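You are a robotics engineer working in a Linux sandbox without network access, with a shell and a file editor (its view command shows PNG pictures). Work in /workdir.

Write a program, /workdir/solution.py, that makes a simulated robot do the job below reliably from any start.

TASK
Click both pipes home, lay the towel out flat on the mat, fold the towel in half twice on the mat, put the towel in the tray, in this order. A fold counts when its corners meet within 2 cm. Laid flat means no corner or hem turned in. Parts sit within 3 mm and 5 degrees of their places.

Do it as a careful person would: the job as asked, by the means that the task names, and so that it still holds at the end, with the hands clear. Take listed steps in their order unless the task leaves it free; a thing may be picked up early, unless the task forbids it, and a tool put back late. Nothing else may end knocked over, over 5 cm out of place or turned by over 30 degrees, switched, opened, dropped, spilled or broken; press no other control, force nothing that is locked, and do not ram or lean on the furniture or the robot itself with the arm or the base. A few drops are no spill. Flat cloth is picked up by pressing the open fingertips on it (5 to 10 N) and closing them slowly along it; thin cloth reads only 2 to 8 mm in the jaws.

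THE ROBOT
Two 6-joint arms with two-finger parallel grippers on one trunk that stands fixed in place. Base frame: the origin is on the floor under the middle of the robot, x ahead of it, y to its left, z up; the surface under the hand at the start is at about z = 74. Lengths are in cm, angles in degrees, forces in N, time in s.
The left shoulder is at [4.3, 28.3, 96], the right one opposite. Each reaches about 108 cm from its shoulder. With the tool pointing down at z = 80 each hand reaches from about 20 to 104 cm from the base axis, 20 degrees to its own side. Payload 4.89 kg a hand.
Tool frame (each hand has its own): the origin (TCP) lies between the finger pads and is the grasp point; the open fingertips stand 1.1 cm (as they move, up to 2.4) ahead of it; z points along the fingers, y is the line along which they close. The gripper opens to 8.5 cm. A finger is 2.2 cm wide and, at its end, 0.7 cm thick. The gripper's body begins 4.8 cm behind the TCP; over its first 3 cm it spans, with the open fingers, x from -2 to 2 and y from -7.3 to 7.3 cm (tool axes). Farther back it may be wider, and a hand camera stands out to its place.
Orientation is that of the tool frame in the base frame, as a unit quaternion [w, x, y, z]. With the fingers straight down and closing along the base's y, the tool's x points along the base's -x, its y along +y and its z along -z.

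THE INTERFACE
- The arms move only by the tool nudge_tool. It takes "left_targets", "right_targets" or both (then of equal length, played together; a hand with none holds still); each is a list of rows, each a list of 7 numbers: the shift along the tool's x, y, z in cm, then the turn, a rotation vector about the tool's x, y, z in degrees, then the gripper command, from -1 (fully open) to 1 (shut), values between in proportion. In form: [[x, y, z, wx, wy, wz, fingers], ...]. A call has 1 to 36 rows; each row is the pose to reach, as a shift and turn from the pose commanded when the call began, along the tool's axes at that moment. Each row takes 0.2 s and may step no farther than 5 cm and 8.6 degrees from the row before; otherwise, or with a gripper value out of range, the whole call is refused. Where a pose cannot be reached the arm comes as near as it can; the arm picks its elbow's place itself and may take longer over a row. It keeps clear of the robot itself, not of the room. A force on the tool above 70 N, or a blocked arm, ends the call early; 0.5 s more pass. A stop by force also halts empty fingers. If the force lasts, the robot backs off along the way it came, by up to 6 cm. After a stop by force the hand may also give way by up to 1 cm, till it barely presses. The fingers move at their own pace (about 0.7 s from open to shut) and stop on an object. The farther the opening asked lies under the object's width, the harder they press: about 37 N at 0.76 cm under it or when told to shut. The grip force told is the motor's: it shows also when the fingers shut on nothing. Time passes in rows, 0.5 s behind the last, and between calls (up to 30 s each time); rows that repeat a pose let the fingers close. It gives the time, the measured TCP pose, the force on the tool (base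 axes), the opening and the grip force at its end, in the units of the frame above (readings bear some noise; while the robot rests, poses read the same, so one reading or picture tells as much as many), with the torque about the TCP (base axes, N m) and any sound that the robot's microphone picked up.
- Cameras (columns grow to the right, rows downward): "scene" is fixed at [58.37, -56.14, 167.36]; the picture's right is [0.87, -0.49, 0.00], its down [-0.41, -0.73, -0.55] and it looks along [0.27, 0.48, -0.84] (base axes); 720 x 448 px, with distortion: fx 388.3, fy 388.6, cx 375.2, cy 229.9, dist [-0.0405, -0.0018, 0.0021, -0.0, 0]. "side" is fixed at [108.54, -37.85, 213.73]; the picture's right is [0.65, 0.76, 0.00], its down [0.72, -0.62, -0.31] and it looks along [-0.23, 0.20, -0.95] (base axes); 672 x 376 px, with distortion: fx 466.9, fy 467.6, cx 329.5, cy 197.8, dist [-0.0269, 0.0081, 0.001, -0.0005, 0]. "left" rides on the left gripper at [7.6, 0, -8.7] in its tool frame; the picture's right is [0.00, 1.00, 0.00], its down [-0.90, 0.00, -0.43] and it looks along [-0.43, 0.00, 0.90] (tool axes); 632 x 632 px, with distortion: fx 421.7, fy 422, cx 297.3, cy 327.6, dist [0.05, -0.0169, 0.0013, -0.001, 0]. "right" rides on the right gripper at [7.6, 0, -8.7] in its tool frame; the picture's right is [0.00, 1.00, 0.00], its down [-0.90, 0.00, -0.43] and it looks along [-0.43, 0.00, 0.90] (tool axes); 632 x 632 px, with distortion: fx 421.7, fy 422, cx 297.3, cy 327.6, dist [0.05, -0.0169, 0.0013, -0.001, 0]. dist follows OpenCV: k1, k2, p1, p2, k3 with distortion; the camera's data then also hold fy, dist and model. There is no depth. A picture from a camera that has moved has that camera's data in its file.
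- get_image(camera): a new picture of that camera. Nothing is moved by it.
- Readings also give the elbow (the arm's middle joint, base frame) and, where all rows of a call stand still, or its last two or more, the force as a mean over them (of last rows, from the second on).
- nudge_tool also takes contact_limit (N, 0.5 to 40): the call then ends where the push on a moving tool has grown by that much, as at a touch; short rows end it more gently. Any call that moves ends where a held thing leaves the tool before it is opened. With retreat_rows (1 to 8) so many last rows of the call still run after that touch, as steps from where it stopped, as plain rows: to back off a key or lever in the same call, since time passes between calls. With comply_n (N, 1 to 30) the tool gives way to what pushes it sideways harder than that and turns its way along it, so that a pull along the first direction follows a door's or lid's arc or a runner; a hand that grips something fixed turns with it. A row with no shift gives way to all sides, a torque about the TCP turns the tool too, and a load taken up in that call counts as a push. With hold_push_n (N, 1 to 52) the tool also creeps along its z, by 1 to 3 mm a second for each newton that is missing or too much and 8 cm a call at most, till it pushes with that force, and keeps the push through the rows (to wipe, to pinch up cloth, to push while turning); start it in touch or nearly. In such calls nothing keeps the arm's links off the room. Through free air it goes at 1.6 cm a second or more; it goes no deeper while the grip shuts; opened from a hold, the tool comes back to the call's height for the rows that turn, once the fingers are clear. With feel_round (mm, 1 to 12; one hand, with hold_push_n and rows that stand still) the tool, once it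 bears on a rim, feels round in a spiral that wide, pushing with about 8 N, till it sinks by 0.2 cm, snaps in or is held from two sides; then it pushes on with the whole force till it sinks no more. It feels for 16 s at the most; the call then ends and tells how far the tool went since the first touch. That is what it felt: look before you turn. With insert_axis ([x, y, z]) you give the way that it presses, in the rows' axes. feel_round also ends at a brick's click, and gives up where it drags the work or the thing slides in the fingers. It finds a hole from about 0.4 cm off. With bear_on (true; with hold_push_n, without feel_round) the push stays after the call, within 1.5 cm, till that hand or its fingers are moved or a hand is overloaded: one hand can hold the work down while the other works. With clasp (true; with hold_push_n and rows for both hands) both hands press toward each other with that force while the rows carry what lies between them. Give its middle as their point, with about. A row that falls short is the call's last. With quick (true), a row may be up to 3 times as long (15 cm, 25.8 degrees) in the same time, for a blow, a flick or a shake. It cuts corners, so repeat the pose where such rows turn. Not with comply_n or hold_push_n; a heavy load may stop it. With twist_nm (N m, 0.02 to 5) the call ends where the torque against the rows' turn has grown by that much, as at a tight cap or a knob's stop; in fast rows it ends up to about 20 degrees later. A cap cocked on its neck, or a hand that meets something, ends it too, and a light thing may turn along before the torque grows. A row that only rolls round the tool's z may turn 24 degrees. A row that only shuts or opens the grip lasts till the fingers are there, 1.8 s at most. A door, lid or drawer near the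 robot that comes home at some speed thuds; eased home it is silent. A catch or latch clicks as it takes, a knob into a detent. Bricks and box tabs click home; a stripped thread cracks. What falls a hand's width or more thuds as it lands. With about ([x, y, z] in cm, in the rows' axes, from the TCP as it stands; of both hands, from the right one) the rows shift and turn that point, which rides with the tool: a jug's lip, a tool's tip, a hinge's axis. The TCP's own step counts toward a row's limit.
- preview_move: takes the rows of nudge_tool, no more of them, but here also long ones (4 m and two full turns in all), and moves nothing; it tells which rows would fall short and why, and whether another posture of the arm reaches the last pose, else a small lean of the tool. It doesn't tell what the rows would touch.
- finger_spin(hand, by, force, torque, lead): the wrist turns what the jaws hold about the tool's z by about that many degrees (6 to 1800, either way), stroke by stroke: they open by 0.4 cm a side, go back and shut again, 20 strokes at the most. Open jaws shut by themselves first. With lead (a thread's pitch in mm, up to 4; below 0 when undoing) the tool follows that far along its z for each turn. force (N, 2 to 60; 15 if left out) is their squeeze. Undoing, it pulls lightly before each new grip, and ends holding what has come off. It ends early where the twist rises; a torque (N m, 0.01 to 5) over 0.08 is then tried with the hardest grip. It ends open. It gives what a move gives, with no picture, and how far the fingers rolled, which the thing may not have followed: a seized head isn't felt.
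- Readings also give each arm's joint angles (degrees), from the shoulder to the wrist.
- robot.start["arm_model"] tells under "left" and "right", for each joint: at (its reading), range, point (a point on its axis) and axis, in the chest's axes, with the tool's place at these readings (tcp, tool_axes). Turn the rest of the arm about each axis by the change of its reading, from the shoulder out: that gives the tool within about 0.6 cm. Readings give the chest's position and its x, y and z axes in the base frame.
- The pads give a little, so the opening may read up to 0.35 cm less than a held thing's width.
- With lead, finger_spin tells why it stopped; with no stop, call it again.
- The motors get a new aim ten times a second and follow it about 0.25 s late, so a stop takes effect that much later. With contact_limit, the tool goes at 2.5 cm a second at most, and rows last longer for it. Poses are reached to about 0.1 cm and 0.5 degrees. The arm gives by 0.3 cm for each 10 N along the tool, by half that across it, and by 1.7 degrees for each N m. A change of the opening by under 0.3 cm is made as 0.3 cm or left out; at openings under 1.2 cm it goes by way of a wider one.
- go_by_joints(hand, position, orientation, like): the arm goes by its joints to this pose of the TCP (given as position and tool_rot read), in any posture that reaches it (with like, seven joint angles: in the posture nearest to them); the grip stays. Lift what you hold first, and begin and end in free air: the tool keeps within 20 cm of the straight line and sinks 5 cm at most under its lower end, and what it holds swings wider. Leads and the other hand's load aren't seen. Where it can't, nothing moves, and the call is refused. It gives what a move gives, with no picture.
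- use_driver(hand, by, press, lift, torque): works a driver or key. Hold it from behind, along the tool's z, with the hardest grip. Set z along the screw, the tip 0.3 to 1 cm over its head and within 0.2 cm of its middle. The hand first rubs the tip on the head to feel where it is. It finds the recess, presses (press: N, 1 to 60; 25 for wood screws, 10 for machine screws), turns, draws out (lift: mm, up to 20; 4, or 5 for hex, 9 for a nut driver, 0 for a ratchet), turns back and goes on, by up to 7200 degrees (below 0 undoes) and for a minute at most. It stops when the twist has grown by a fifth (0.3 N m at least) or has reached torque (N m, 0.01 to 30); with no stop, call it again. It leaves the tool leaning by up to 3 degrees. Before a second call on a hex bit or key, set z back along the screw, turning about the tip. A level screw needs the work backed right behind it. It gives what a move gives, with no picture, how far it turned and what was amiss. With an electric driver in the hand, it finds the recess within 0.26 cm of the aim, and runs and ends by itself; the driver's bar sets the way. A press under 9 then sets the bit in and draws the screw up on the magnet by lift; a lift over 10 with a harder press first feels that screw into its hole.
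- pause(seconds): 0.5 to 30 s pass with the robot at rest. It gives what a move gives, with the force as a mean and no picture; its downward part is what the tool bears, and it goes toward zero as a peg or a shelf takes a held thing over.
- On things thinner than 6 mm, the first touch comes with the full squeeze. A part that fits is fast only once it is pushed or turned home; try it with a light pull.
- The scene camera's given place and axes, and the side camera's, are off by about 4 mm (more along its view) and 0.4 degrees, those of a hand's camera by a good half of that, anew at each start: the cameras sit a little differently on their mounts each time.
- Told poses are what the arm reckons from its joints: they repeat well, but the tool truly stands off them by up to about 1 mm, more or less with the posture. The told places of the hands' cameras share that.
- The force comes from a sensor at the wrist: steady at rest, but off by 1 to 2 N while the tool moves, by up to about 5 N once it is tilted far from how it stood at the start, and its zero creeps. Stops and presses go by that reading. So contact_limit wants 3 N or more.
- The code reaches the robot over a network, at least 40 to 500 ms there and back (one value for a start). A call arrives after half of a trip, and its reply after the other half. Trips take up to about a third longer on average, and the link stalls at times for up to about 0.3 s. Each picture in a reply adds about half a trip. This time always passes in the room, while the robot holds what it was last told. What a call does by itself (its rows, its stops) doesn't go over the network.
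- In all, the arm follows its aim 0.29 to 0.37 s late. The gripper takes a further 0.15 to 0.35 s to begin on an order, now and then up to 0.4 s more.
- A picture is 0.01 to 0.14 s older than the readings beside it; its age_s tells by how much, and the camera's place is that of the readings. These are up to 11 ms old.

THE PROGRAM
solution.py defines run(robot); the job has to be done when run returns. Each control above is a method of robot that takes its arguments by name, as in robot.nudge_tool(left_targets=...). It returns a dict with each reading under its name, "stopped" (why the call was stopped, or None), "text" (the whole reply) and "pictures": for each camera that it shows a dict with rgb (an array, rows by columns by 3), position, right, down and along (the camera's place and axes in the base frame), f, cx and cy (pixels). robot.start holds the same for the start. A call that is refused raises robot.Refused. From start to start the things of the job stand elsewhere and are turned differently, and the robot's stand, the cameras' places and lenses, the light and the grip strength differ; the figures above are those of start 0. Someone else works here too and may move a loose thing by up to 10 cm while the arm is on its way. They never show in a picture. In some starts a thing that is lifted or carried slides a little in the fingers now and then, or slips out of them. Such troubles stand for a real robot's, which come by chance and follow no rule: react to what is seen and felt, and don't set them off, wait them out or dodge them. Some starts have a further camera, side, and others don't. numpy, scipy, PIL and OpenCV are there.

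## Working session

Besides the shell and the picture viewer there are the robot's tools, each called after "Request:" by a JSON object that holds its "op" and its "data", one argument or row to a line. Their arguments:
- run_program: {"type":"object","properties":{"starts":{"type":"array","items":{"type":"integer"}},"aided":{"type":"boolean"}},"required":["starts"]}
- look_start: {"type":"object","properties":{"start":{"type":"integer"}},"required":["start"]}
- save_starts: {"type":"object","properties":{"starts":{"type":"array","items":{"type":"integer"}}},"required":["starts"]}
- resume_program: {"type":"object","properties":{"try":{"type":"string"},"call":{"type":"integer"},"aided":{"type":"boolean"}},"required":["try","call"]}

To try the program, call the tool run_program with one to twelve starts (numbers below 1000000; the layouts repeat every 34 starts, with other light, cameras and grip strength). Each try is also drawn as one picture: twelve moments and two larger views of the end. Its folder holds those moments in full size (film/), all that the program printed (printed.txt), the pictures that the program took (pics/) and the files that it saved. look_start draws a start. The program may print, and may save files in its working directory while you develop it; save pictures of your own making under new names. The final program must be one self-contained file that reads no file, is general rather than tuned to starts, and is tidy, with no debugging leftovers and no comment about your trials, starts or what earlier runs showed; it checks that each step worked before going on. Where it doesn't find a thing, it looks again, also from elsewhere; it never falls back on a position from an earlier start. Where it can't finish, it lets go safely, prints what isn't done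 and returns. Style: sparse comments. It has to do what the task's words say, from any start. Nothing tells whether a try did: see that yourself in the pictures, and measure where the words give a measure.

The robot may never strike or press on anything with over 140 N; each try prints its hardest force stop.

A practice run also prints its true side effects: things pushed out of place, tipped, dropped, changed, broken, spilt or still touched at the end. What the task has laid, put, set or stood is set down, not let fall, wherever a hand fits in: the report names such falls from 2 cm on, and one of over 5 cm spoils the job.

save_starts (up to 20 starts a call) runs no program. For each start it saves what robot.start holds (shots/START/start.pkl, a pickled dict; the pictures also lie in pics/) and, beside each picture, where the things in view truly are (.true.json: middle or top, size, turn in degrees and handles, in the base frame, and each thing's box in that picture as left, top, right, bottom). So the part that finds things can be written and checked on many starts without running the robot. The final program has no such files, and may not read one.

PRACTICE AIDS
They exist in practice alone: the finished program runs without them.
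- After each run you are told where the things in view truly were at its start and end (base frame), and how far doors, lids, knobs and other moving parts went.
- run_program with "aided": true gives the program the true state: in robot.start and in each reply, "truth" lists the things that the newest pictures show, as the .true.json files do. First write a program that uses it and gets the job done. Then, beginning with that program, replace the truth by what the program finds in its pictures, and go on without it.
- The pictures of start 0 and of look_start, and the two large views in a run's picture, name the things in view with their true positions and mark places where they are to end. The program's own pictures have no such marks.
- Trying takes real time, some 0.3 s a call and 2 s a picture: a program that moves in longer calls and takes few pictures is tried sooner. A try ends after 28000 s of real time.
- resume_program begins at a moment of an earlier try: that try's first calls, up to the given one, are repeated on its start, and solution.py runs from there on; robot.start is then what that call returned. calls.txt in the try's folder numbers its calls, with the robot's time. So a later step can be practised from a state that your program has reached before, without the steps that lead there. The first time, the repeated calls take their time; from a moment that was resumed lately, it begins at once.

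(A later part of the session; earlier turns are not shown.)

View /workdir/dev/m2.png

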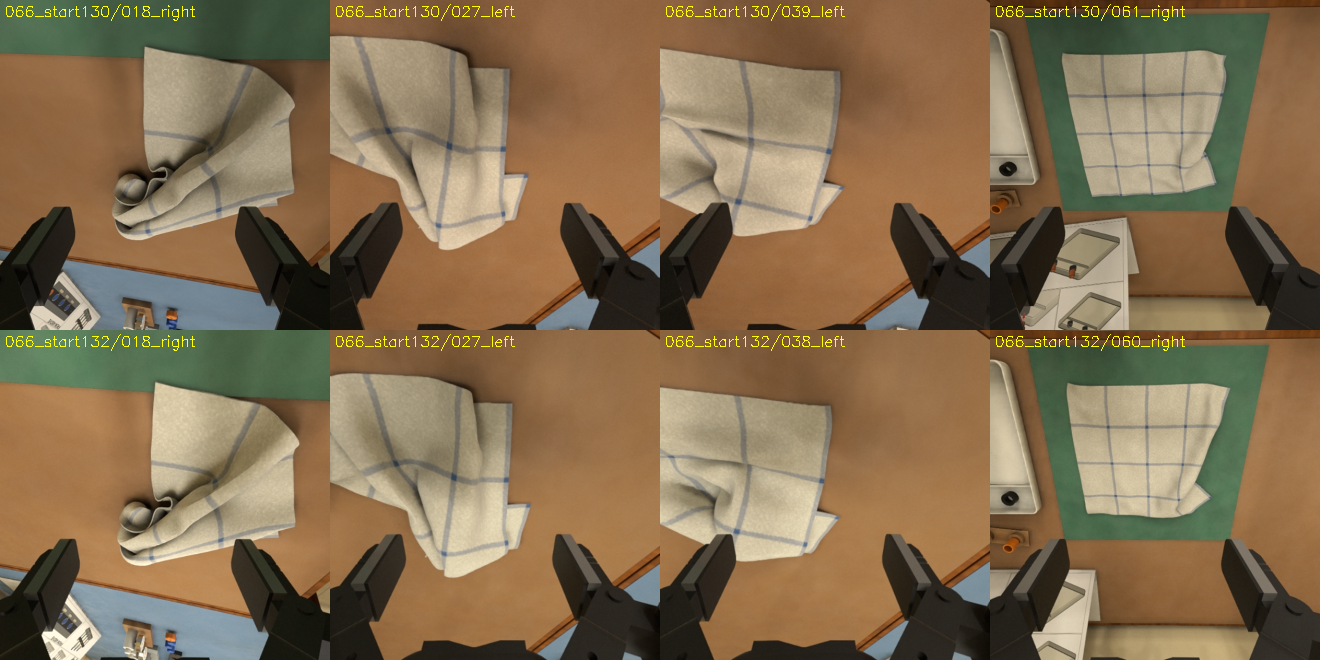

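```bash
cd /workdir; wc -l src/*.py; cat src/a_motion.py src/b_vision.py
```

```text
  207 src/a_motion.py
  238 src/b_vision.py
  155 src/c_pipes.py
  145 src/d_shape.py
  467 src/e_towel.py
   21 src/f_main.py
 1233 total
"""Click two pipes into a tray, lay out a towel, fold it twice and put it in the tray. Lengths in cm."""
from itertools import combinations

import cv2
import numpy as np
from scipy.ndimage import gaussian_filter1d, maximum_filter1d, minimum_filter1d
from scipy.optimize import least_squares
from scipy.spatial.transform import Rotation

HANDS = ('left', 'right')
SIDE = {'left': 1, 'right': -1}
OTHER = {'left': 'right', 'right': 'left'}
UP = np.array([0., 0., 1.])
TIP = 2.4
WIDE = 8.5

TABLE = 74.0
MAT = TABLE + .3
TRAY_FLOOR, TRAY_RIM = TABLE + .4, TABLE + 2.8
PIPE_RADIUS, PIPE_BORE, PIPE_LENGTH, PIPE_TOP = 1.1, .85, 4., TABLE + 4.6
SOCKET_RADIUS, SOCKET_TOP, SOCKET_SPACING = 1.4, TABLE + 2.1, 10.
SOCKETS_TO_BASIN = 13.9
TOWEL, MAT_SIZE = 29., 39.


class GiveUp(Exception):
    pass


# ---------------------------------------------------------------- geometry

def length(v):
    return float(np.linalg.norm(v))


def unit(v):
    return np.asarray(v, float) / max(length(v), 1e-9)


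def heading(degrees):
    return np.array([np.cos(np.radians(degrees)), np.sin(np.radians(degrees))])


def angle_of(v):
    return float(np.degrees(np.arctan2(v[1], v[0])))


def wrap(degrees, period=360):
    return (degrees + period / 2) % period - period / 2


def left_of(v):
    return np.array([-v[1], v[0]])


def at_height(xy, z):
    return np.array([xy[0], xy[1], z], float)


class Pose:
    """Where the shut fingertips would be, how the tool is turned, and the opening."""

    def __init__(self, tip, turn, gap):
        self.tip, self.turn, self.gap = np.array(tip, float), turn, float(gap)

    @staticmethod
    def down(tip, yaw=0., pitch=0., gap=WIDE):
        return Pose(tip, Rotation.from_euler('yz', [180 - pitch, yaw], degrees=True), gap)

    @staticmethod
    def read(reply, hand):
        w, x, y, z = reply[hand + '_tool_rot']
        turn = Rotation.from_quat([x, y, z, w])
        return Pose(reply[hand + '_position'] + turn.apply([0, 0, TIP]), turn, reply[hand + '_width'])

    def but(self, shift=(0, 0, 0), lean=(0, 0), tip=None, gap=None):
        """The same pose shifted, or with the fingers pointing `lean` degrees along a level direction."""
        tilt = Rotation.from_rotvec([lean[1], -lean[0], 0], degrees=True)
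        tip = self.tip if tip is None else np.array(tip, float)
        return Pose(tip + shift, tilt * self.turn, self.gap if gap is None else gap)

    def raised(self, by):
        return self.but(shift=(0, 0, by))

    def towards(self, other, share):
        turn = Rotation.from_rotvec((other.turn * self.turn.inv()).as_rotvec() * share) * self.turn
        return Pose(self.tip + (other.tip - self.tip) * share, turn, self.gap + (other.gap - self.gap) * share)

    @property
    def along(self):
        return self.turn.apply([0, 0, 1])

    @property
    def tcp(self):
        return self.tip - TIP * self.along


def each(poses, **changes):
    return {hand: pose.but(**changes) for hand, pose in poses.items()}


def arm_base(hand):
    return np.array([6., 42. * SIDE[hand], 96.])


def spare_reach(hand, pose):
    """How much farther the arm could stretch at this pose."""
    wrist = pose.tcp - 24.2 * pose.along - arm_base(hand)
    offset = 13.4 * SIDE[hand]
    swing = np.degrees(np.arcsin(np.clip(offset / length(wrist[:2]), -1, 1)))
    across = np.cross(UP, at_height(heading(angle_of(wrist) + swing), 0))
    return 81.7 - length(wrist + offset * across - 10 * unit(np.cross(pose.along, across)))


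def in_reach(hand, pose):
    """The pose, with the fingers pointing outward as far as the reach calls for."""
    outward = unit(pose.tip[:2] - arm_base(hand)[:2])
    options = [pose.but(lean=extra * outward) for extra in range(0, 50, 2)]
    return next((p for p in options if spare_reach(hand, p) >= 1.5), options[-1])


# ---------------------------------------------------------------- arms

class Arms:
    """Moves the hands through poses given in the base frame."""

    def __init__(self, robot):
        self.robot, self.reply = robot, robot.start
        self.pose = {hand: self.actual(hand) for hand in HANDS}
        self.clicks = 0

    def actual(self, hand):
        return Pose.read(self.reply, hand)

    def width(self, hand):
        return self.reply[hand + '_width']

    def force(self, hand):
        return np.array(self.reply.get(hand + '_mean force', self.reply[hand + '_wrist_force']))

    def adopt(self, hand):
        self.pose[hand] = self.actual(hand).but(gap=self.pose[hand].gap)

    def play(self, rows, **options):
        """Sends one pose a row; tells whether the last one was reached without a stop."""
        for first in range(0, len(next(iter(rows.values()))), 36):
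            part = {hand: poses[first:first + 36] for hand, poses in rows.items()}
            targets = {}
            for hand, poses in part.items():
                origin, back = self.pose[hand].tcp, self.pose[hand].turn.inv()
                targets[hand + '_targets'] = [
                    [*back.apply(p.tcp - origin).tolist(), *(back * p.turn).as_rotvec(degrees=True).tolist(),
                     float(np.clip(1 - 2 * p.gap / WIDE, -1, 1))] for p in poses]
            self.reply = self.robot.nudge_tool(**targets, **options)
            self.clicks += any(word in str(self.reply.get('heard')) for word in ('snap', 'click'))
            arrived = not self.reply['stopped']
            for hand, poses in part.items():
                self.pose[hand] = poses[-1]
                miss = length(self.actual(hand).tip - poses[-1].tip)
                twist = np.degrees((self.actual(hand).turn * poses[-1].turn.inv()).magnitude())
                if 'hold_push_n' not in options and (miss > 1.5 or twist > 6):
                    arrived = False
                if not arrived or miss > .25 or 'hold_push_n' in options:
                    self.adopt(hand)
            if not arrived:
                return False
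        return True

    def move(self, *goals, step=4.5, rows=1, rest=1, **options):
        """Goes straight through the goals, each a pose for one or both hands."""
        last = {hand: self.pose[hand] for hand in goals[0]}
        path = {hand: [] for hand in last}
        for goal in goals:
            count = rows
            for hand, pose in goal.items():
                turn = np.degrees((pose.turn * last[hand].turn.inv()).magnitude())
                count = max(count, length(pose.tip - last[hand].tip) / step, turn / 7.5)
            count = int(np.ceil(count - 1e-6))
            for hand, pose in goal.items():
                path[hand] += [last[hand].towards(pose, (i + 1) / count) for i in range(count)]
            last = goal
        return self.play({hand: poses + poses[-1:] * rest for hand, poses in path.items()}, **options)

    def go(self, hand, *way, **options):
        return self.move(*[{hand: pose} for pose in way], **options)

    def settle(self, hand, *way, **options):
        """Goes there and takes out what is left of the error."""
        self.go(hand, *way, **options)
        if length(self.actual(hand).tip - way[-1].tip) > .08:
            self.adopt(hand)
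            self.go(hand, way[-1])

    def downward(self, hands):
        return np.mean([self.pose[hand].turn.inv().apply(-UP) for hand in hands], 0).tolist()

    def push(self, hands, newtons, rows=3, **options):
        here = {hand: self.pose[hand] for hand in hands}
        self.move(here, rows=rows, rest=0, hold_push_n=newtons, insert_axis=self.downward(hands), **options)

    def lift_clear(self, height):
        low = [hand for hand in HANDS if self.pose[hand].tip[2] < height - 1]
        if low:
            self.move({h: in_reach(h, self.pose[h].raised(height - self.pose[h].tip[2])) for h in low}, rest=0)


PARK = {hand: Pose.down((64, 38 * SIDE[hand], 98)) for hand in HANDS}


# ---------------------------------------------------------------- pictures

# Colours as log(R/G), log(B/G), less the same for the mat.
TINTS = {'mat': (0, 0), 'white': (.38, .16), 'blue': (.2, .42), 'table': (.62, -.08), 'orange': (1.1, -.75)}


def tint_of(rgb):
    smooth = cv2.GaussianBlur(rgb.astype(np.float32), (0, 0), .9) + 1
    return np.log(smooth[..., ::2] / smooth[..., 1:2]), smooth[..., 1]


def mat_colour(rgb):
    """The tint and brightness of the greenest large area, or None."""
    tint, light = tint_of(rgb[:rgb.shape[0] * 6 // 10])
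    pale = tint[..., 0] + .5 * tint[..., 1]
    lit = light > 35
    if lit.mean() < .3:
        return None
    green = lit & (np.abs(pale - np.percentile(pale[lit], 6)) < .1)
    if green.mean() < .08 or np.median(pale[green]) > -.2:
        return None
    return np.median(tint[green], 0), float(np.median(light[green]))


def outlines(mask, least):
    found = cv2.findContours(mask.astype(np.uint8), cv2.RETR_EXTERNAL, cv2.CHAIN_APPROX_NONE)[0]
    return [c[:, 0].astype(float) for c in found if cv2.contourArea(c) >= least]


def opened(mask, size):
    kernel = cv2.getStructuringElement(cv2.MORPH_ELLIPSE, (size, size))
    return cv2.morphologyEx(mask.astype(np.uint8), cv2.MORPH_OPEN, kernel) > 0


def cylinder(start, end, radius):
    axis = unit(end - start)
    first = unit(np.cross(axis, (.6, .8, .1)))
    ring = radius * np.array([np.cos(a) * first + np.sin(a) * np.cross(axis, first) for a in np.arange(0, 6.28, .2)])
    return np.vstack([start + ring, end + ring])


def basin_of(sockets):
    """The middle and heading of the tray's basin, from the places of its two sockets."""
    for first, second in combinations(sockets, 2):
        if abs(length(first - second) - SOCKET_SPACING) < 1:
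            ahead = left_of(unit(first - second))
            ahead *= np.sign(ahead[0])
            return (first + second) / 2 - SOCKETS_TO_BASIN * ahead, angle_of(ahead)


class View:
    """A hand camera's picture with its colours sorted, and the way between pixels and places."""

    def __init__(self, picture, hand_pose, colour, mount):
        self.hand = hand_pose
        self.lens = np.array([[picture['f'], 0, picture['cx']], [0, picture.get('fy', picture['f']), picture['cy']], [0, 0, 1.]])
        self.bend = np.array(picture.get('dist', [0] * 5), float)
        self.told = np.array(picture['position'], float), np.array([picture[k] for k in ('right', 'down', 'along')], float).T
        self.position, self.axes = self.mounted(mount)
        tint, light = tint_of(picture['rgb'])
        self.tint, self.light = tint - colour[0], light / colour[1]
        nearest = np.argmin([np.sum((self.tint - t) ** 2, -1) for t in TINTS.values()], 0)
        self.shows = {name: (nearest == i) & (self.light > .12) for i, name in enumerate(TINTS)}
        self.hidden = self.fingers()

    def mounted(self, mount):
        position, axes = self.told
        return position + axes @ mount[:3], axes @ Rotation.from_rotvec(mount[3:], degrees=True).as_matrix()

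    def fingers(self):
        inner = self.hand.gap / 2 - .15
        reach = 1.2 + 1.3 * np.sqrt(max(1 - (self.hand.gap / WIDE) ** 2, 0))
        mask = np.zeros(self.light.shape, np.uint8)
        for side in (1, -1):
            shape = [(x, side * y, z) for x in (-1.2, 1.2) for y, z in ((inner, reach), (inner + 1.1, reach), (inner, -4))]
            shape += [(x, side * (inner + 3.6), -3) for x in (-2, 2)]
            mask |= self.silhouette(self.hand.tcp + self.hand.turn.apply(shape))
        mask[-8:] = 1
        return mask > 0

    def pixels(self, points):
        local = (np.reshape(points, (-1, 3)) - self.position) @ self.axes
        local[:, 2] = np.maximum(local[:, 2], .5 * np.hypot(local[:, 0], local[:, 1]))
        return cv2.projectPoints(local, np.zeros(3), np.zeros(3), self.lens, self.bend)[0].reshape(-1, 2)

    def rays(self, pixels):
        flat = cv2.undistortPoints(np.array(pixels, float).reshape(-1, 1, 2), self.lens, self.bend).reshape(-1, 2)
        return np.column_stack([flat, np.ones(len(flat))])

    def places(self, pixels, z, mount=None):
        position, axes = (self.position, self.axes) if mount is None else self.mounted(mount)
        rays = self.rays(pixels) @ axes.T
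        return position[:2] + rays[:, :2] * ((z - position[2]) / np.minimum(rays[:, 2:], -.05))

    def silhouette(self, points):
        hull = cv2.convexHull(np.round(self.pixels(points) * 16).astype(np.int32))
        return cv2.fillConvexPoly(np.zeros(self.light.shape, np.uint8), hull, 1, shift=4) > 0

    def sample(self, image, points):
        """The image's values at these places; nan where they are out of sight."""
        column, row = np.round(self.pixels(points)).astype(int).T
        inside = (column >= 0) & (column < image.shape[1]) & (row >= 0) & (row < image.shape[0])
        column, row = column * inside, row * inside
        return np.where(inside & ~self.hidden[row, column], image[row, column], np.nan)

    def cut_off(self, outline):
        """Which points of an outline lie at the picture's border or at the fingers."""
        blind = np.pad(self.hidden[1:-1, 1:-1], 1, constant_values=True).astype(np.uint8)
        column, row = outline.astype(int).T
        return cv2.dilate(blind, np.ones((7, 7), np.uint8))[row, column] > 0

    def from_above(self, image, middle, half, z, cell):
        """The image as it lies on a level square; rows run along x and columns along y."""
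        steps = np.arange(-half, half + cell / 2, cell)
        x, y = np.meshgrid(middle[0] + steps, middle[1] + steps, indexing='ij')
        where = self.pixels(np.stack([x, y, np.full_like(x, z)], -1)).reshape(*x.shape, 2).astype(np.float32)
        return cv2.remap(image.astype(np.float32), where, None, cv2.INTER_LINEAR)

    def black(self):
        small = cv2.resize(self.light, None, fx=.25, fy=.25, interpolation=cv2.INTER_AREA)
        ground = cv2.morphologyEx(small, cv2.MORPH_CLOSE, cv2.getStructuringElement(cv2.MORPH_ELLIPSE, (41, 41)))
        return (self.light < .4 * cv2.resize(ground, self.light.shape[::-1])) & ~self.shows['orange']

    def sockets(self):
        """The middles of the empty sockets: black upright rings on the white tray."""
        found = []
        for outline in outlines(opened(self.black() & ~self.hidden, 3), 120):
            if self.cut_off(outline).mean() > .1:
                continue
            rim = self.places(outline, SOCKET_TOP)
            away = unit(rim.mean(0) - self.position[:2])
            middle = rim.mean(0) + away * (np.max((rim - rim.mean(0)) @ away) - SOCKET_RADIUS)
            for _ in range(3):
                far = rim[(rim - middle) @ away > -.2]
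                if len(far) >= 12:
                    middle = least_squares(lambda c: np.linalg.norm(far - c[:2], axis=1) - c[2], [*middle, SOCKET_RADIUS],
                                           loss='soft_l1', f_scale=.05).x[:2]
            model = self.silhouette(cylinder(at_height(middle, TRAY_FLOOR), at_height(middle, SOCKET_TOP), SOCKET_RADIUS))
            blob = cv2.fillConvexPoly(np.zeros(model.shape, np.uint8), cv2.convexHull(outline.astype(np.int32)), 1) > 0
            if ((model & blob).sum() > .75 * (model | blob).sum() and self.shows['orange'][model].mean() < .05
                    and self.share(self.shows['white'], middle, 2.3, TRAY_FLOOR + .4) > .4):
                found.append(middle)
        return found

    def rim(self, near, z):
        """The best match near a place for a pipe's two concentric edges, and how much of them shows."""
        cell, half, search = .04, 3.2, 45
        shades = np.dstack([np.log(self.light), self.tint])
        patch = cv2.GaussianBlur(self.from_above(shades, near, half, z, cell), (0, 0), 1.2)
        slope_x, slope_y = np.gradient(patch, axis=(0, 1))
        score, centre = 0, len(patch) // 2
        directions = [heading(a) for a in range(0, 360, 8)]
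        for x, y in directions:
            edge = np.linalg.norm(slope_x * x + slope_y * y, axis=-1) - np.linalg.norm(slope_x * y - slope_y * x, axis=-1)
            edge = np.tanh(np.maximum(edge, 0) / .05)
            for radius in (PIPE_BORE, PIPE_RADIUS):
                i, j = centre + round(radius * x / cell), centre + round(radius * y / cell)
                score = score + edge[i - search:i + search + 1, j - search:j + search + 1]
        score = cv2.GaussianBlur(score, (0, 0), 1) / (2 * len(directions))
        best = np.array(np.unravel_index(score.argmax(), score.shape))
        return near + (best - search) * cell, float(score.max())

    def orange_blobs(self):
        return outlines(opened(self.shows['orange'] & ~self.hidden, 5), 80)

    def pipes(self):
        """The middles of the upright pipes."""
        found = []
        for outline in self.orange_blobs():
            middle, match = self.rim(self.places(outline.mean(0), PIPE_TOP - .3)[0], PIPE_TOP)
            body = self.silhouette(cylinder(at_height(middle, PIPE_TOP - 2), at_height(middle, PIPE_TOP), PIPE_RADIUS))
            if (match > .72 and body.any() and self.shows['orange'][body].mean() > .15 and self.hidden[body].mean() < .2
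                    and all(length(middle - other) > 1.5 for other in found)):
                found.append(middle)
        return found

    def in_socket(self, pipe):
        return self.share(self.shows['white'], pipe, 2.3, TRAY_FLOOR + .4) > .4

    def basin(self):
        return basin_of([pipe for pipe in self.pipes() if self.in_socket(pipe)])

    def cross(self, near, z):
        """The middle and heading of the blue cross on a quarter of the towel, and how much of it shows."""
        cell, half, arm = .1, 14., 62
        blueness = self.from_above(np.where(self.hidden, np.nan, self.tint[..., 1]), near, half, z, cell)
        blueness = np.nan_to_num(blueness, nan=np.nanmedian(blueness))
        lines = np.float32(cv2.morphologyEx(blueness, cv2.MORPH_TOPHAT, np.ones((13, 13), np.uint8)) > .07)
        rough = cv2.dilate(lines, np.ones((5, 5), np.uint8))
        best = (0, near, 0, 0)
        for angle in range(-44, 46, 2):
            model = np.zeros((2 * arm + 1, 2 * arm + 1), np.float32)
            for way in (heading(angle), heading(angle + 90)):
                cv2.line(model, *[tuple(np.round(arm + end * way[::-1]).astype(int).tolist()) for end in (-arm, arm)], 1)
            shown, exact = (cv2.matchTemplate(image, model / model.sum(), cv2.TM_CCORR) for image in (rough, lines))
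            score = shown + .3 * cv2.GaussianBlur(exact, (0, 0), 2)
            spot = np.unravel_index(score.argmax(), score.shape)
            if score[spot] > best[0]:
                best = (score[spot], near - half + (np.array(spot) + arm) * cell, angle, float(shown[spot]))
        return best[1:]

    def share(self, mask, middle, radius, z):
        """How much of a level circle shows in the mask."""
        ring = [at_height(middle + radius * heading(a), z) for a in range(0, 360, 10)]
        return float(np.mean(np.nan_to_num(self.sample(mask, ring))))


class Eyes:
    def __init__(self, robot, arms):
        self.robot, self.arms = robot, arms
        self.colour = {}
        self.mount = {hand: np.zeros(6) for hand in HANDS}

    def look(self, hand):
        """A view from this hand; None as long as its camera hasn't seen the mat, which sets the colours."""
        picture = self.robot.get_image(camera=hand)['pictures'][hand]
        self.colour[hand] = self.colour.get(hand) or mat_colour(picture['rgb'])
        return self.colour[hand] and View(picture, self.arms.actual(hand), self.colour[hand], self.mount[hand])

    def calibrate(self, hand, views):
        """Finds how the camera sits on its mount, from the pipes and sockets in several views."""
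        tracks = []
        for view in views:
            for z, found in ((SOCKET_TOP, view.sockets()), (PIPE_TOP, view.pipes())):
                for middle in found:
                    track = next((t for t in tracks if t['z'] == z and length(t['at'] - middle) < 1.2), None)
                    if track is None:
                        tracks.append(track := {'z': z, 'at': middle, 'seen': []})
                    track['seen'].append((view, view.pixels(at_height(middle, z))))
        tracks = [t for t in tracks if len(t['seen']) > 1]

        def misfit(mount):
            places = [np.array([view.places(pixel, t['z'], mount)[0] for view, pixel in t['seen']]) for t in tracks]
            return np.concatenate([mount / .25] + [(p - p.mean(0)).ravel() / .04 for p in places])

        self.mount[hand] = least_squares(misfit, np.zeros(6), loss='soft_l1', f_scale=2).x
```

```bash
cd /workdir; cat src/c_pipes.py src/d_shape.py
```

```text
# ---------------------------------------------------------------- pipes

def nearest(places, to, within):
    best = min(places, key=lambda p: length(p - to), default=None)
    return best if best is not None and length(best - to) < within else None


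class Worker:
    def __init__(self, arms, eyes):
        self.arms, self.eyes = arms, eyes

    def view_from(self, hand, pose):
        self.arms.go(hand, in_reach(hand, pose))
        return self.eyes.look(hand)


class PipeFitter(Worker):
    HAND = 'right'
    LOOKOUTS = [(74, -22, 104), (76, -42, 104), (76, 0, 106), (86, -30, 108), (64, -30, 106)]
    GRIP_HEIGHT = PIPE_TOP - 1.9
    GAP = 4.4

    def survey(self):
        """Empty sockets, loose pipes and pipes that stand in a socket."""
        self.arms.lift_clear(86)
        sockets, loose, placed = [], [], []
        for place in self.LOOKOUTS:
            view = self.view_from(self.HAND, Pose.down(place))
            if not view:
                continue
            sockets += [s for s in view.sockets() if nearest(sockets, s, 3) is None]
            for pipe in view.pipes():
                if nearest(loose + placed, pipe, 2) is None:
                    (placed if view.in_socket(pipe) else loose).append(pipe)
            if len(sockets) + len(placed) >= 2 and len(loose) + len(placed) >= 2:
                break
        print('survey', np.round(sockets, 2).tolist(), np.round(loose, 2).tolist(), np.round(placed, 2).tolist())
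        return sockets, loose, placed

    def calibrate(self, middle):
        spots = [(-45, 10), (0, 15), (45, 10)]
        views = [self.view_from(self.HAND, Pose.down(at_height(middle, PIPE_TOP + rise), yaw)) for yaw, rise in spots]
        self.eyes.calibrate(self.HAND, views)
        print('mount', np.round(self.eyes.mount[self.HAND], 2))

    def grip_pose(self, pipe):
        options = [Pose.down(at_height(pipe, self.GRIP_HEIGHT), 0, pitch, self.GAP) for pitch in range(0, 36, 3)]
        pose = next((p for p in options if spare_reach(self.HAND, p.raised(6)) > 1.5), options[-1])
        return pose.but(shift=at_height(.9 * pose.along[:2], 1.1 * length(pose.along[:2])))

    def take(self, pipe):
        """Takes an upright pipe; gives the way from the fingertips to its top, or None."""
        arms, hand = self.arms, self.HAND
        way = [self.grip_pose(pipe).raised(10)]
        for _ in range(4):
            arms.go(hand, *way, self.grip_pose(pipe).raised(5))
            seen = nearest(self.eyes.look(hand).pipes(), pipe, 3)
            print(' pipe', np.round(pipe, 2), None if seen is None else np.round(seen, 2))
            if seen is None:
                return None
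            moved, pipe, way = length(seen - pipe), seen, []
            if moved < .8:
                break
        grip = self.grip_pose(pipe)
        arms.settle(hand, grip.raised(3), grip, step=1.5)
        offset = at_height(pipe, PIPE_TOP) - arms.actual(hand).tip
        arms.go(hand, grip.but(gap=0), rest=2)
        arms.show('gripped')
        arms.go(hand, grip.but(gap=0).raised(2), grip.but(gap=0).raised(5.5), step=1.2)
        arms.show('lifted')
        if abs(arms.width(hand) - 2 * PIPE_RADIUS) > .4:
            arms.go(hand, arms.pose[hand].but(gap=self.GAP), rest=2)
            return None
        return offset * (1, 0, 1)

    def insert(self, socket, offset):
        """Carries the held pipe to the socket and presses it home; tells whether it clicked."""
        arms, hand = self.arms, self.HAND
        held = arms.pose[hand]
        over = lambda place, rise: held.but(tip=at_height(place, PIPE_TOP + rise) - offset)
        for _ in range(4):
            arms.go(hand, over(socket + (3, 0), 5.5), step=2.5)
            seen = nearest(self.eyes.look(hand).sockets(), socket, 4)
            print(' socket', np.round(socket, 2), None if seen is None else np.round(seen, 2))
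            if seen is None:
                return False
            moved, socket = length(seen - socket), seen
            if moved < .8:
                break
        arms.settle(hand, over(socket, 5), over(socket, 2.1), step=2)
        self.eyes.look(hand)
        arms.show('over')
        clicks = arms.clicks
        arms.go(hand, over(socket, -.6), step=.4, rest=0, contact_limit=5)
        arms.show('touch')
        if arms.actual(hand).tip[2] > over(socket, .6).tip[2]:
            arms.push([hand], 10, feel_round=5)
            arms.show('felt')
        for newtons in (15, 25, 35):
            if arms.clicks > clicks:
                break
            arms.push([hand], newtons, rows=5)
            arms.show('pushed')
        arms.go(hand, arms.pose[hand].but(gap=self.GAP), rest=2)
        arms.go(hand, arms.pose[hand].raised(7), step=2)
        return arms.clicks > clicks

    def press_home(self, pipe):
        """Presses on a pipe that stands in its socket; tells whether it sits at its full depth."""
        arms, hand = self.arms, self.HAND
        top = Pose.down(at_height(pipe, PIPE_TOP), gap=0)
        arms.go(hand, top.raised(8).but(gap=self.GAP))
        pipe = nearest(self.eyes.look(hand).pipes(), pipe, 2)
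        if pipe is None:
            return False
        top = top.but(tip=at_height(pipe, PIPE_TOP))
        arms.go(hand, top.raised(8), top.raised(3), rest=2)
        arms.go(hand, top.raised(-1), step=.4, rest=0, contact_limit=5)
        clicks = arms.clicks
        arms.push([hand], 35, rows=6)
        arms.show('pressed home')
        home = arms.clicks > clicks or arms.actual(hand).tip[2] < PIPE_TOP - .05
        arms.go(hand, arms.pose[hand].raised(7), step=2)
        return home

    def run(self):
        """Clicks both pipes home; gives the place of the tray's basin."""
        sockets, loose, placed = self.survey()
        if sockets:
            self.calibrate(np.mean(sockets + loose, 0))
        home = set()
        for _ in range(8):
            basin = basin_of(sockets + placed)
            if basin is None:
                raise GiveUp('the sockets of the tray are not in sight')
            side = lambda place: bool((place - basin[0]) @ heading(basin[1] + 90) > 0)
            home &= {side(pipe) for pipe in placed}
            unsure = [pipe for pipe in placed if side(pipe) not in home]
            if len(home) == 2:
                return basin
            if unsure:
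                place = unsure[0]
                clicked = self.press_home(place)
            elif sockets and loose:
                place = max(sockets, key=lambda socket: socket[1])
                offset = self.take(max(loose, key=lambda pipe: pipe[1]))
                clicked = offset is not None and self.insert(place, offset)
            else:
                raise GiveUp('no upright pipe is in sight')
            if clicked:
                home.add(side(place))
            sockets, loose, placed = self.survey()
        raise GiveUp('a pipe does not click home')


# ---------------------------------------------------------------- the towel's outline

SPACING = .1


def fit_line(points):
    dx, dy, x, y = cv2.fitLine(np.float32(points), cv2.DIST_HUBER, .1, .01, .01).ravel().astype(float)
    return np.array([x, y]), np.array([dx, dy])


def crossing(first, second):
    (p, u), (q, v) = first, second
    return p + u * np.linalg.lstsq(np.column_stack([u, -v]), q - p, rcond=None)[0][0]


class Corner:
    """A right angle in the outline. edge[hand] leads to the corner that the other hand would take."""

    def __init__(self, index, at, edge):
        self.index, self.at, self.edge = index, at, edge
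        self.run, self.blue, self.doubt = {}, {}, 0.


class Shape:
    """The towel's outline on a level plane, counter-clockwise."""

    def __init__(self, view, outline, z):
        self.view, self.z = view, z
        inside = cv2.drawContours(np.zeros(view.light.shape, np.uint8), [outline.astype(np.int32)], 0, 1, -1) > 0
        blueness = view.tint[..., 1]
        self.blue = inside & (blueness > np.median(blueness[inside]) + .04)
        ridges = cv2.morphologyEx(blueness, cv2.MORPH_TOPHAT, np.ones((21, 21), np.uint8))
        self.striped = float(opened(self.blue & (ridges > .06), 3)[inside].mean())
        self.white = float(view.shows['white'][inside].mean())
        cut = view.cut_off(outline)
        points = view.places(gaussian_filter1d(outline, 1.2, axis=0, mode='wrap'), z)
        if cv2.contourArea(np.float32(points), oriented=True) < 0:
            points, cut = points[::-1], cut[::-1]
        along = np.concatenate([[0], np.cumsum(np.linalg.norm(np.diff(points, axis=0), axis=1))])
        steps = np.arange(0, along[-1], SPACING)
        self.points = np.column_stack([np.interp(steps, along, column) for column in points.T])
        self.cut = np.interp(steps, along, cut) > 0
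        self.area = cv2.contourArea(np.float32(self.points))
        self.middle = (self.points.min(0) + self.points.max(0)) / 2
        self.whole = self.cut.mean() < .02

    def stretch(self, index, start, end):
        steps = np.arange(round(start / SPACING), round(end / SPACING), 1 if end > start else -1)
        return self.points[(index + steps) % len(self.points)]

    def corners(self):
        back, ahead = (np.roll(self.points, k, 0) - self.points for k in (18, -18))
        inner = np.degrees(np.arctan2(ahead[:, 0] * back[:, 1] - ahead[:, 1] * back[:, 0], np.sum(ahead * back, 1))) % 360
        sharpest = (inner == minimum_filter1d(inner, 31, mode='wrap')) & (inner < 125)
        found = []
        for index in np.flatnonzero(sharpest & ~maximum_filter1d(self.cut, 31, mode='wrap')):
            lines = {hand: fit_line(self.stretch(index, .4 * SIDE[hand], 2.6 * SIDE[hand])) for hand in HANDS}
            at = crossing(*lines.values())
            edge = {hand: way * np.sign((point - at) @ way) for hand, (point, way) in lines.items()}
            if abs(edge['left'] @ edge['right']) > .42 or length(at - self.points[index]) > .55:
                continue
            found.append(self.describe(Corner(index, at, edge)))
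        return found

    def blue_share(self, corner, hand, alongs, inwards):
        places = [at_height(corner.at + a * corner.edge[hand] + i * corner.edge[OTHER[hand]], self.z)
                  for a in alongs for i in inwards]
        return float(np.mean(np.nan_to_num(self.view.sample(self.blue, places))))

    def describe(self, corner):
        for hand, way in corner.edge.items():
            onward = self.stretch(corner.index, 0, TOWEL * SIDE[hand])
            bend = np.abs((onward[15:] - onward[:-15]) @ left_of(way)) > .6
            corner.run[hand] = SPACING * (15 + (np.argmax(bend) if bend.any() else len(bend)))
            corner.blue[hand] = self.blue_share(corner, hand, np.arange(1, 2.6, .2), (.15, .3)) > .25
        patch = np.arange(1, 2.5, .15)
        corner.doubt = 25 * abs(corner.edge['left'] @ corner.edge['right']) + 30 * self.blue_share(corner, 'left', patch, patch)
        return corner

    def neighbours(self):
        """Pairs of corners that seem to share a hem, the likeliest first."""
        corners, ranked = self.corners(), []
        for left in corners:
            for right in corners:
                hem = (right.index - left.index) % len(self.points) * SPACING
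                if length(left.at - right.at) < 9 or hem > 1.25 * TOWEL:
                    continue
                ways = np.diff(self.stretch(left.index, 1, hem - 1)[::10], axis=0)
                winding = sum(max(abs(wrap(angle_of(b) - angle_of(a))) - 8, 0) for a, b in zip(ways, ways[1:]))
                shown = sum(min(run, 6) for c in (left, right) for run in c.run.values())
                rank = (min(hem, 2 * TOWEL - hem) + shown - winding / 15 - left.doubt - right.doubt
                        - 12 * (left.blue['left'] != right.blue['right']))
                print('   pair', left.at.round(1), right.at.round(1), 'hem', round(hem), 'wind', round(winding), 'doubt', round(left.doubt), round(right.doubt), 'rank', round(rank))
                ranked.append((rank, {'left': left, 'right': right}))
        return [pair for _, pair in sorted(ranked, key=lambda item: -item[0])]

    def quad(self):
        """The corners of the four-sided figure that fits best, counter-clockwise from the near left."""
        corners = cv2.boxPoints(cv2.minAreaRect(np.float32(self.points))).astype(float)
        corners = corners[np.argsort([wrap(angle_of(c - corners.mean(0)) - 270) for c in corners])]
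        for _ in range(3):
            lines = []
            for start, end in zip(corners, np.roll(corners, -1, 0)):
                way, offsets = unit(end - start), self.points - start
                near = (np.abs(offsets @ left_of(way)) < 2.5) & (np.abs(offsets @ way / length(end - start) - .5) < .42)
                lines.append(fit_line(self.points[near]) if near.sum() > 20 else (start, way))
            corners = np.array([crossing(lines[i - 1], lines[i]) for i in range(4)])
        return corners

    def strays(self, quad):
        """How far the outline falls short of the figure, and how far it stands out of it."""
        figure = np.float32(quad)
        outside = max(-cv2.pointPolygonTest(figure, tuple(map(float, p)), True) for p in self.points[::3])
        border = np.vstack([np.linspace(a, b, 30) for a, b in zip(quad, np.roll(quad, -1, 0))])
        short = max(-cv2.pointPolygonTest(np.float32(self.points), tuple(map(float, p)), True) for p in border)
        return short, outside


def sides_of(quad):
    return np.linalg.norm(np.roll(quad, -1, 0) - quad, axis=1)


def find_towel(view, z, basin):
    """The white thing with blue lines that lies within reach, outside the tray."""
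    middle, angle = basin
    tray = [at_height(middle + along * heading(angle) + across * heading(angle + 90), level)
            for along in np.linspace(-11.7, 17.5, 8) for across in (-11.6, 11.6) for level in (TABLE, TRAY_RIM)]
    cloth = opened((view.shows['white'] | view.shows['blue']) & ~view.hidden & ~view.silhouette(tray), 5)
    found = []
    for outline in outlines(cv2.erode(cloth.astype(np.uint8), np.ones((3, 3), np.uint8)), 1500):
        shape = Shape(view, outline, z)
        print('   blob', np.round(shape.middle, 1), round(shape.area), round(shape.striped, 3), round(shape.white, 2), shape.whole)
        if shape.striped > .015 and shape.white > .7 and 20 < shape.area < 1.3 * TOWEL ** 2 and 55 < shape.middle[0] < 104:
            found.append(shape)
    return max(found, key=lambda shape: shape.area ** .5 * shape.striped, default=None)


def find_mat(view):
    outline = max(outlines(opened(view.shows['mat'] & ~view.hidden, 7), 5000), key=len, default=None)
    if outline is not None:
        middle, size, _ = cv2.minAreaRect(np.float32(view.places(outline, MAT)))
        if min(size) > TOWEL + 4 and view.cut_off(outline).mean() < .15:
            return np.array(middle)
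```

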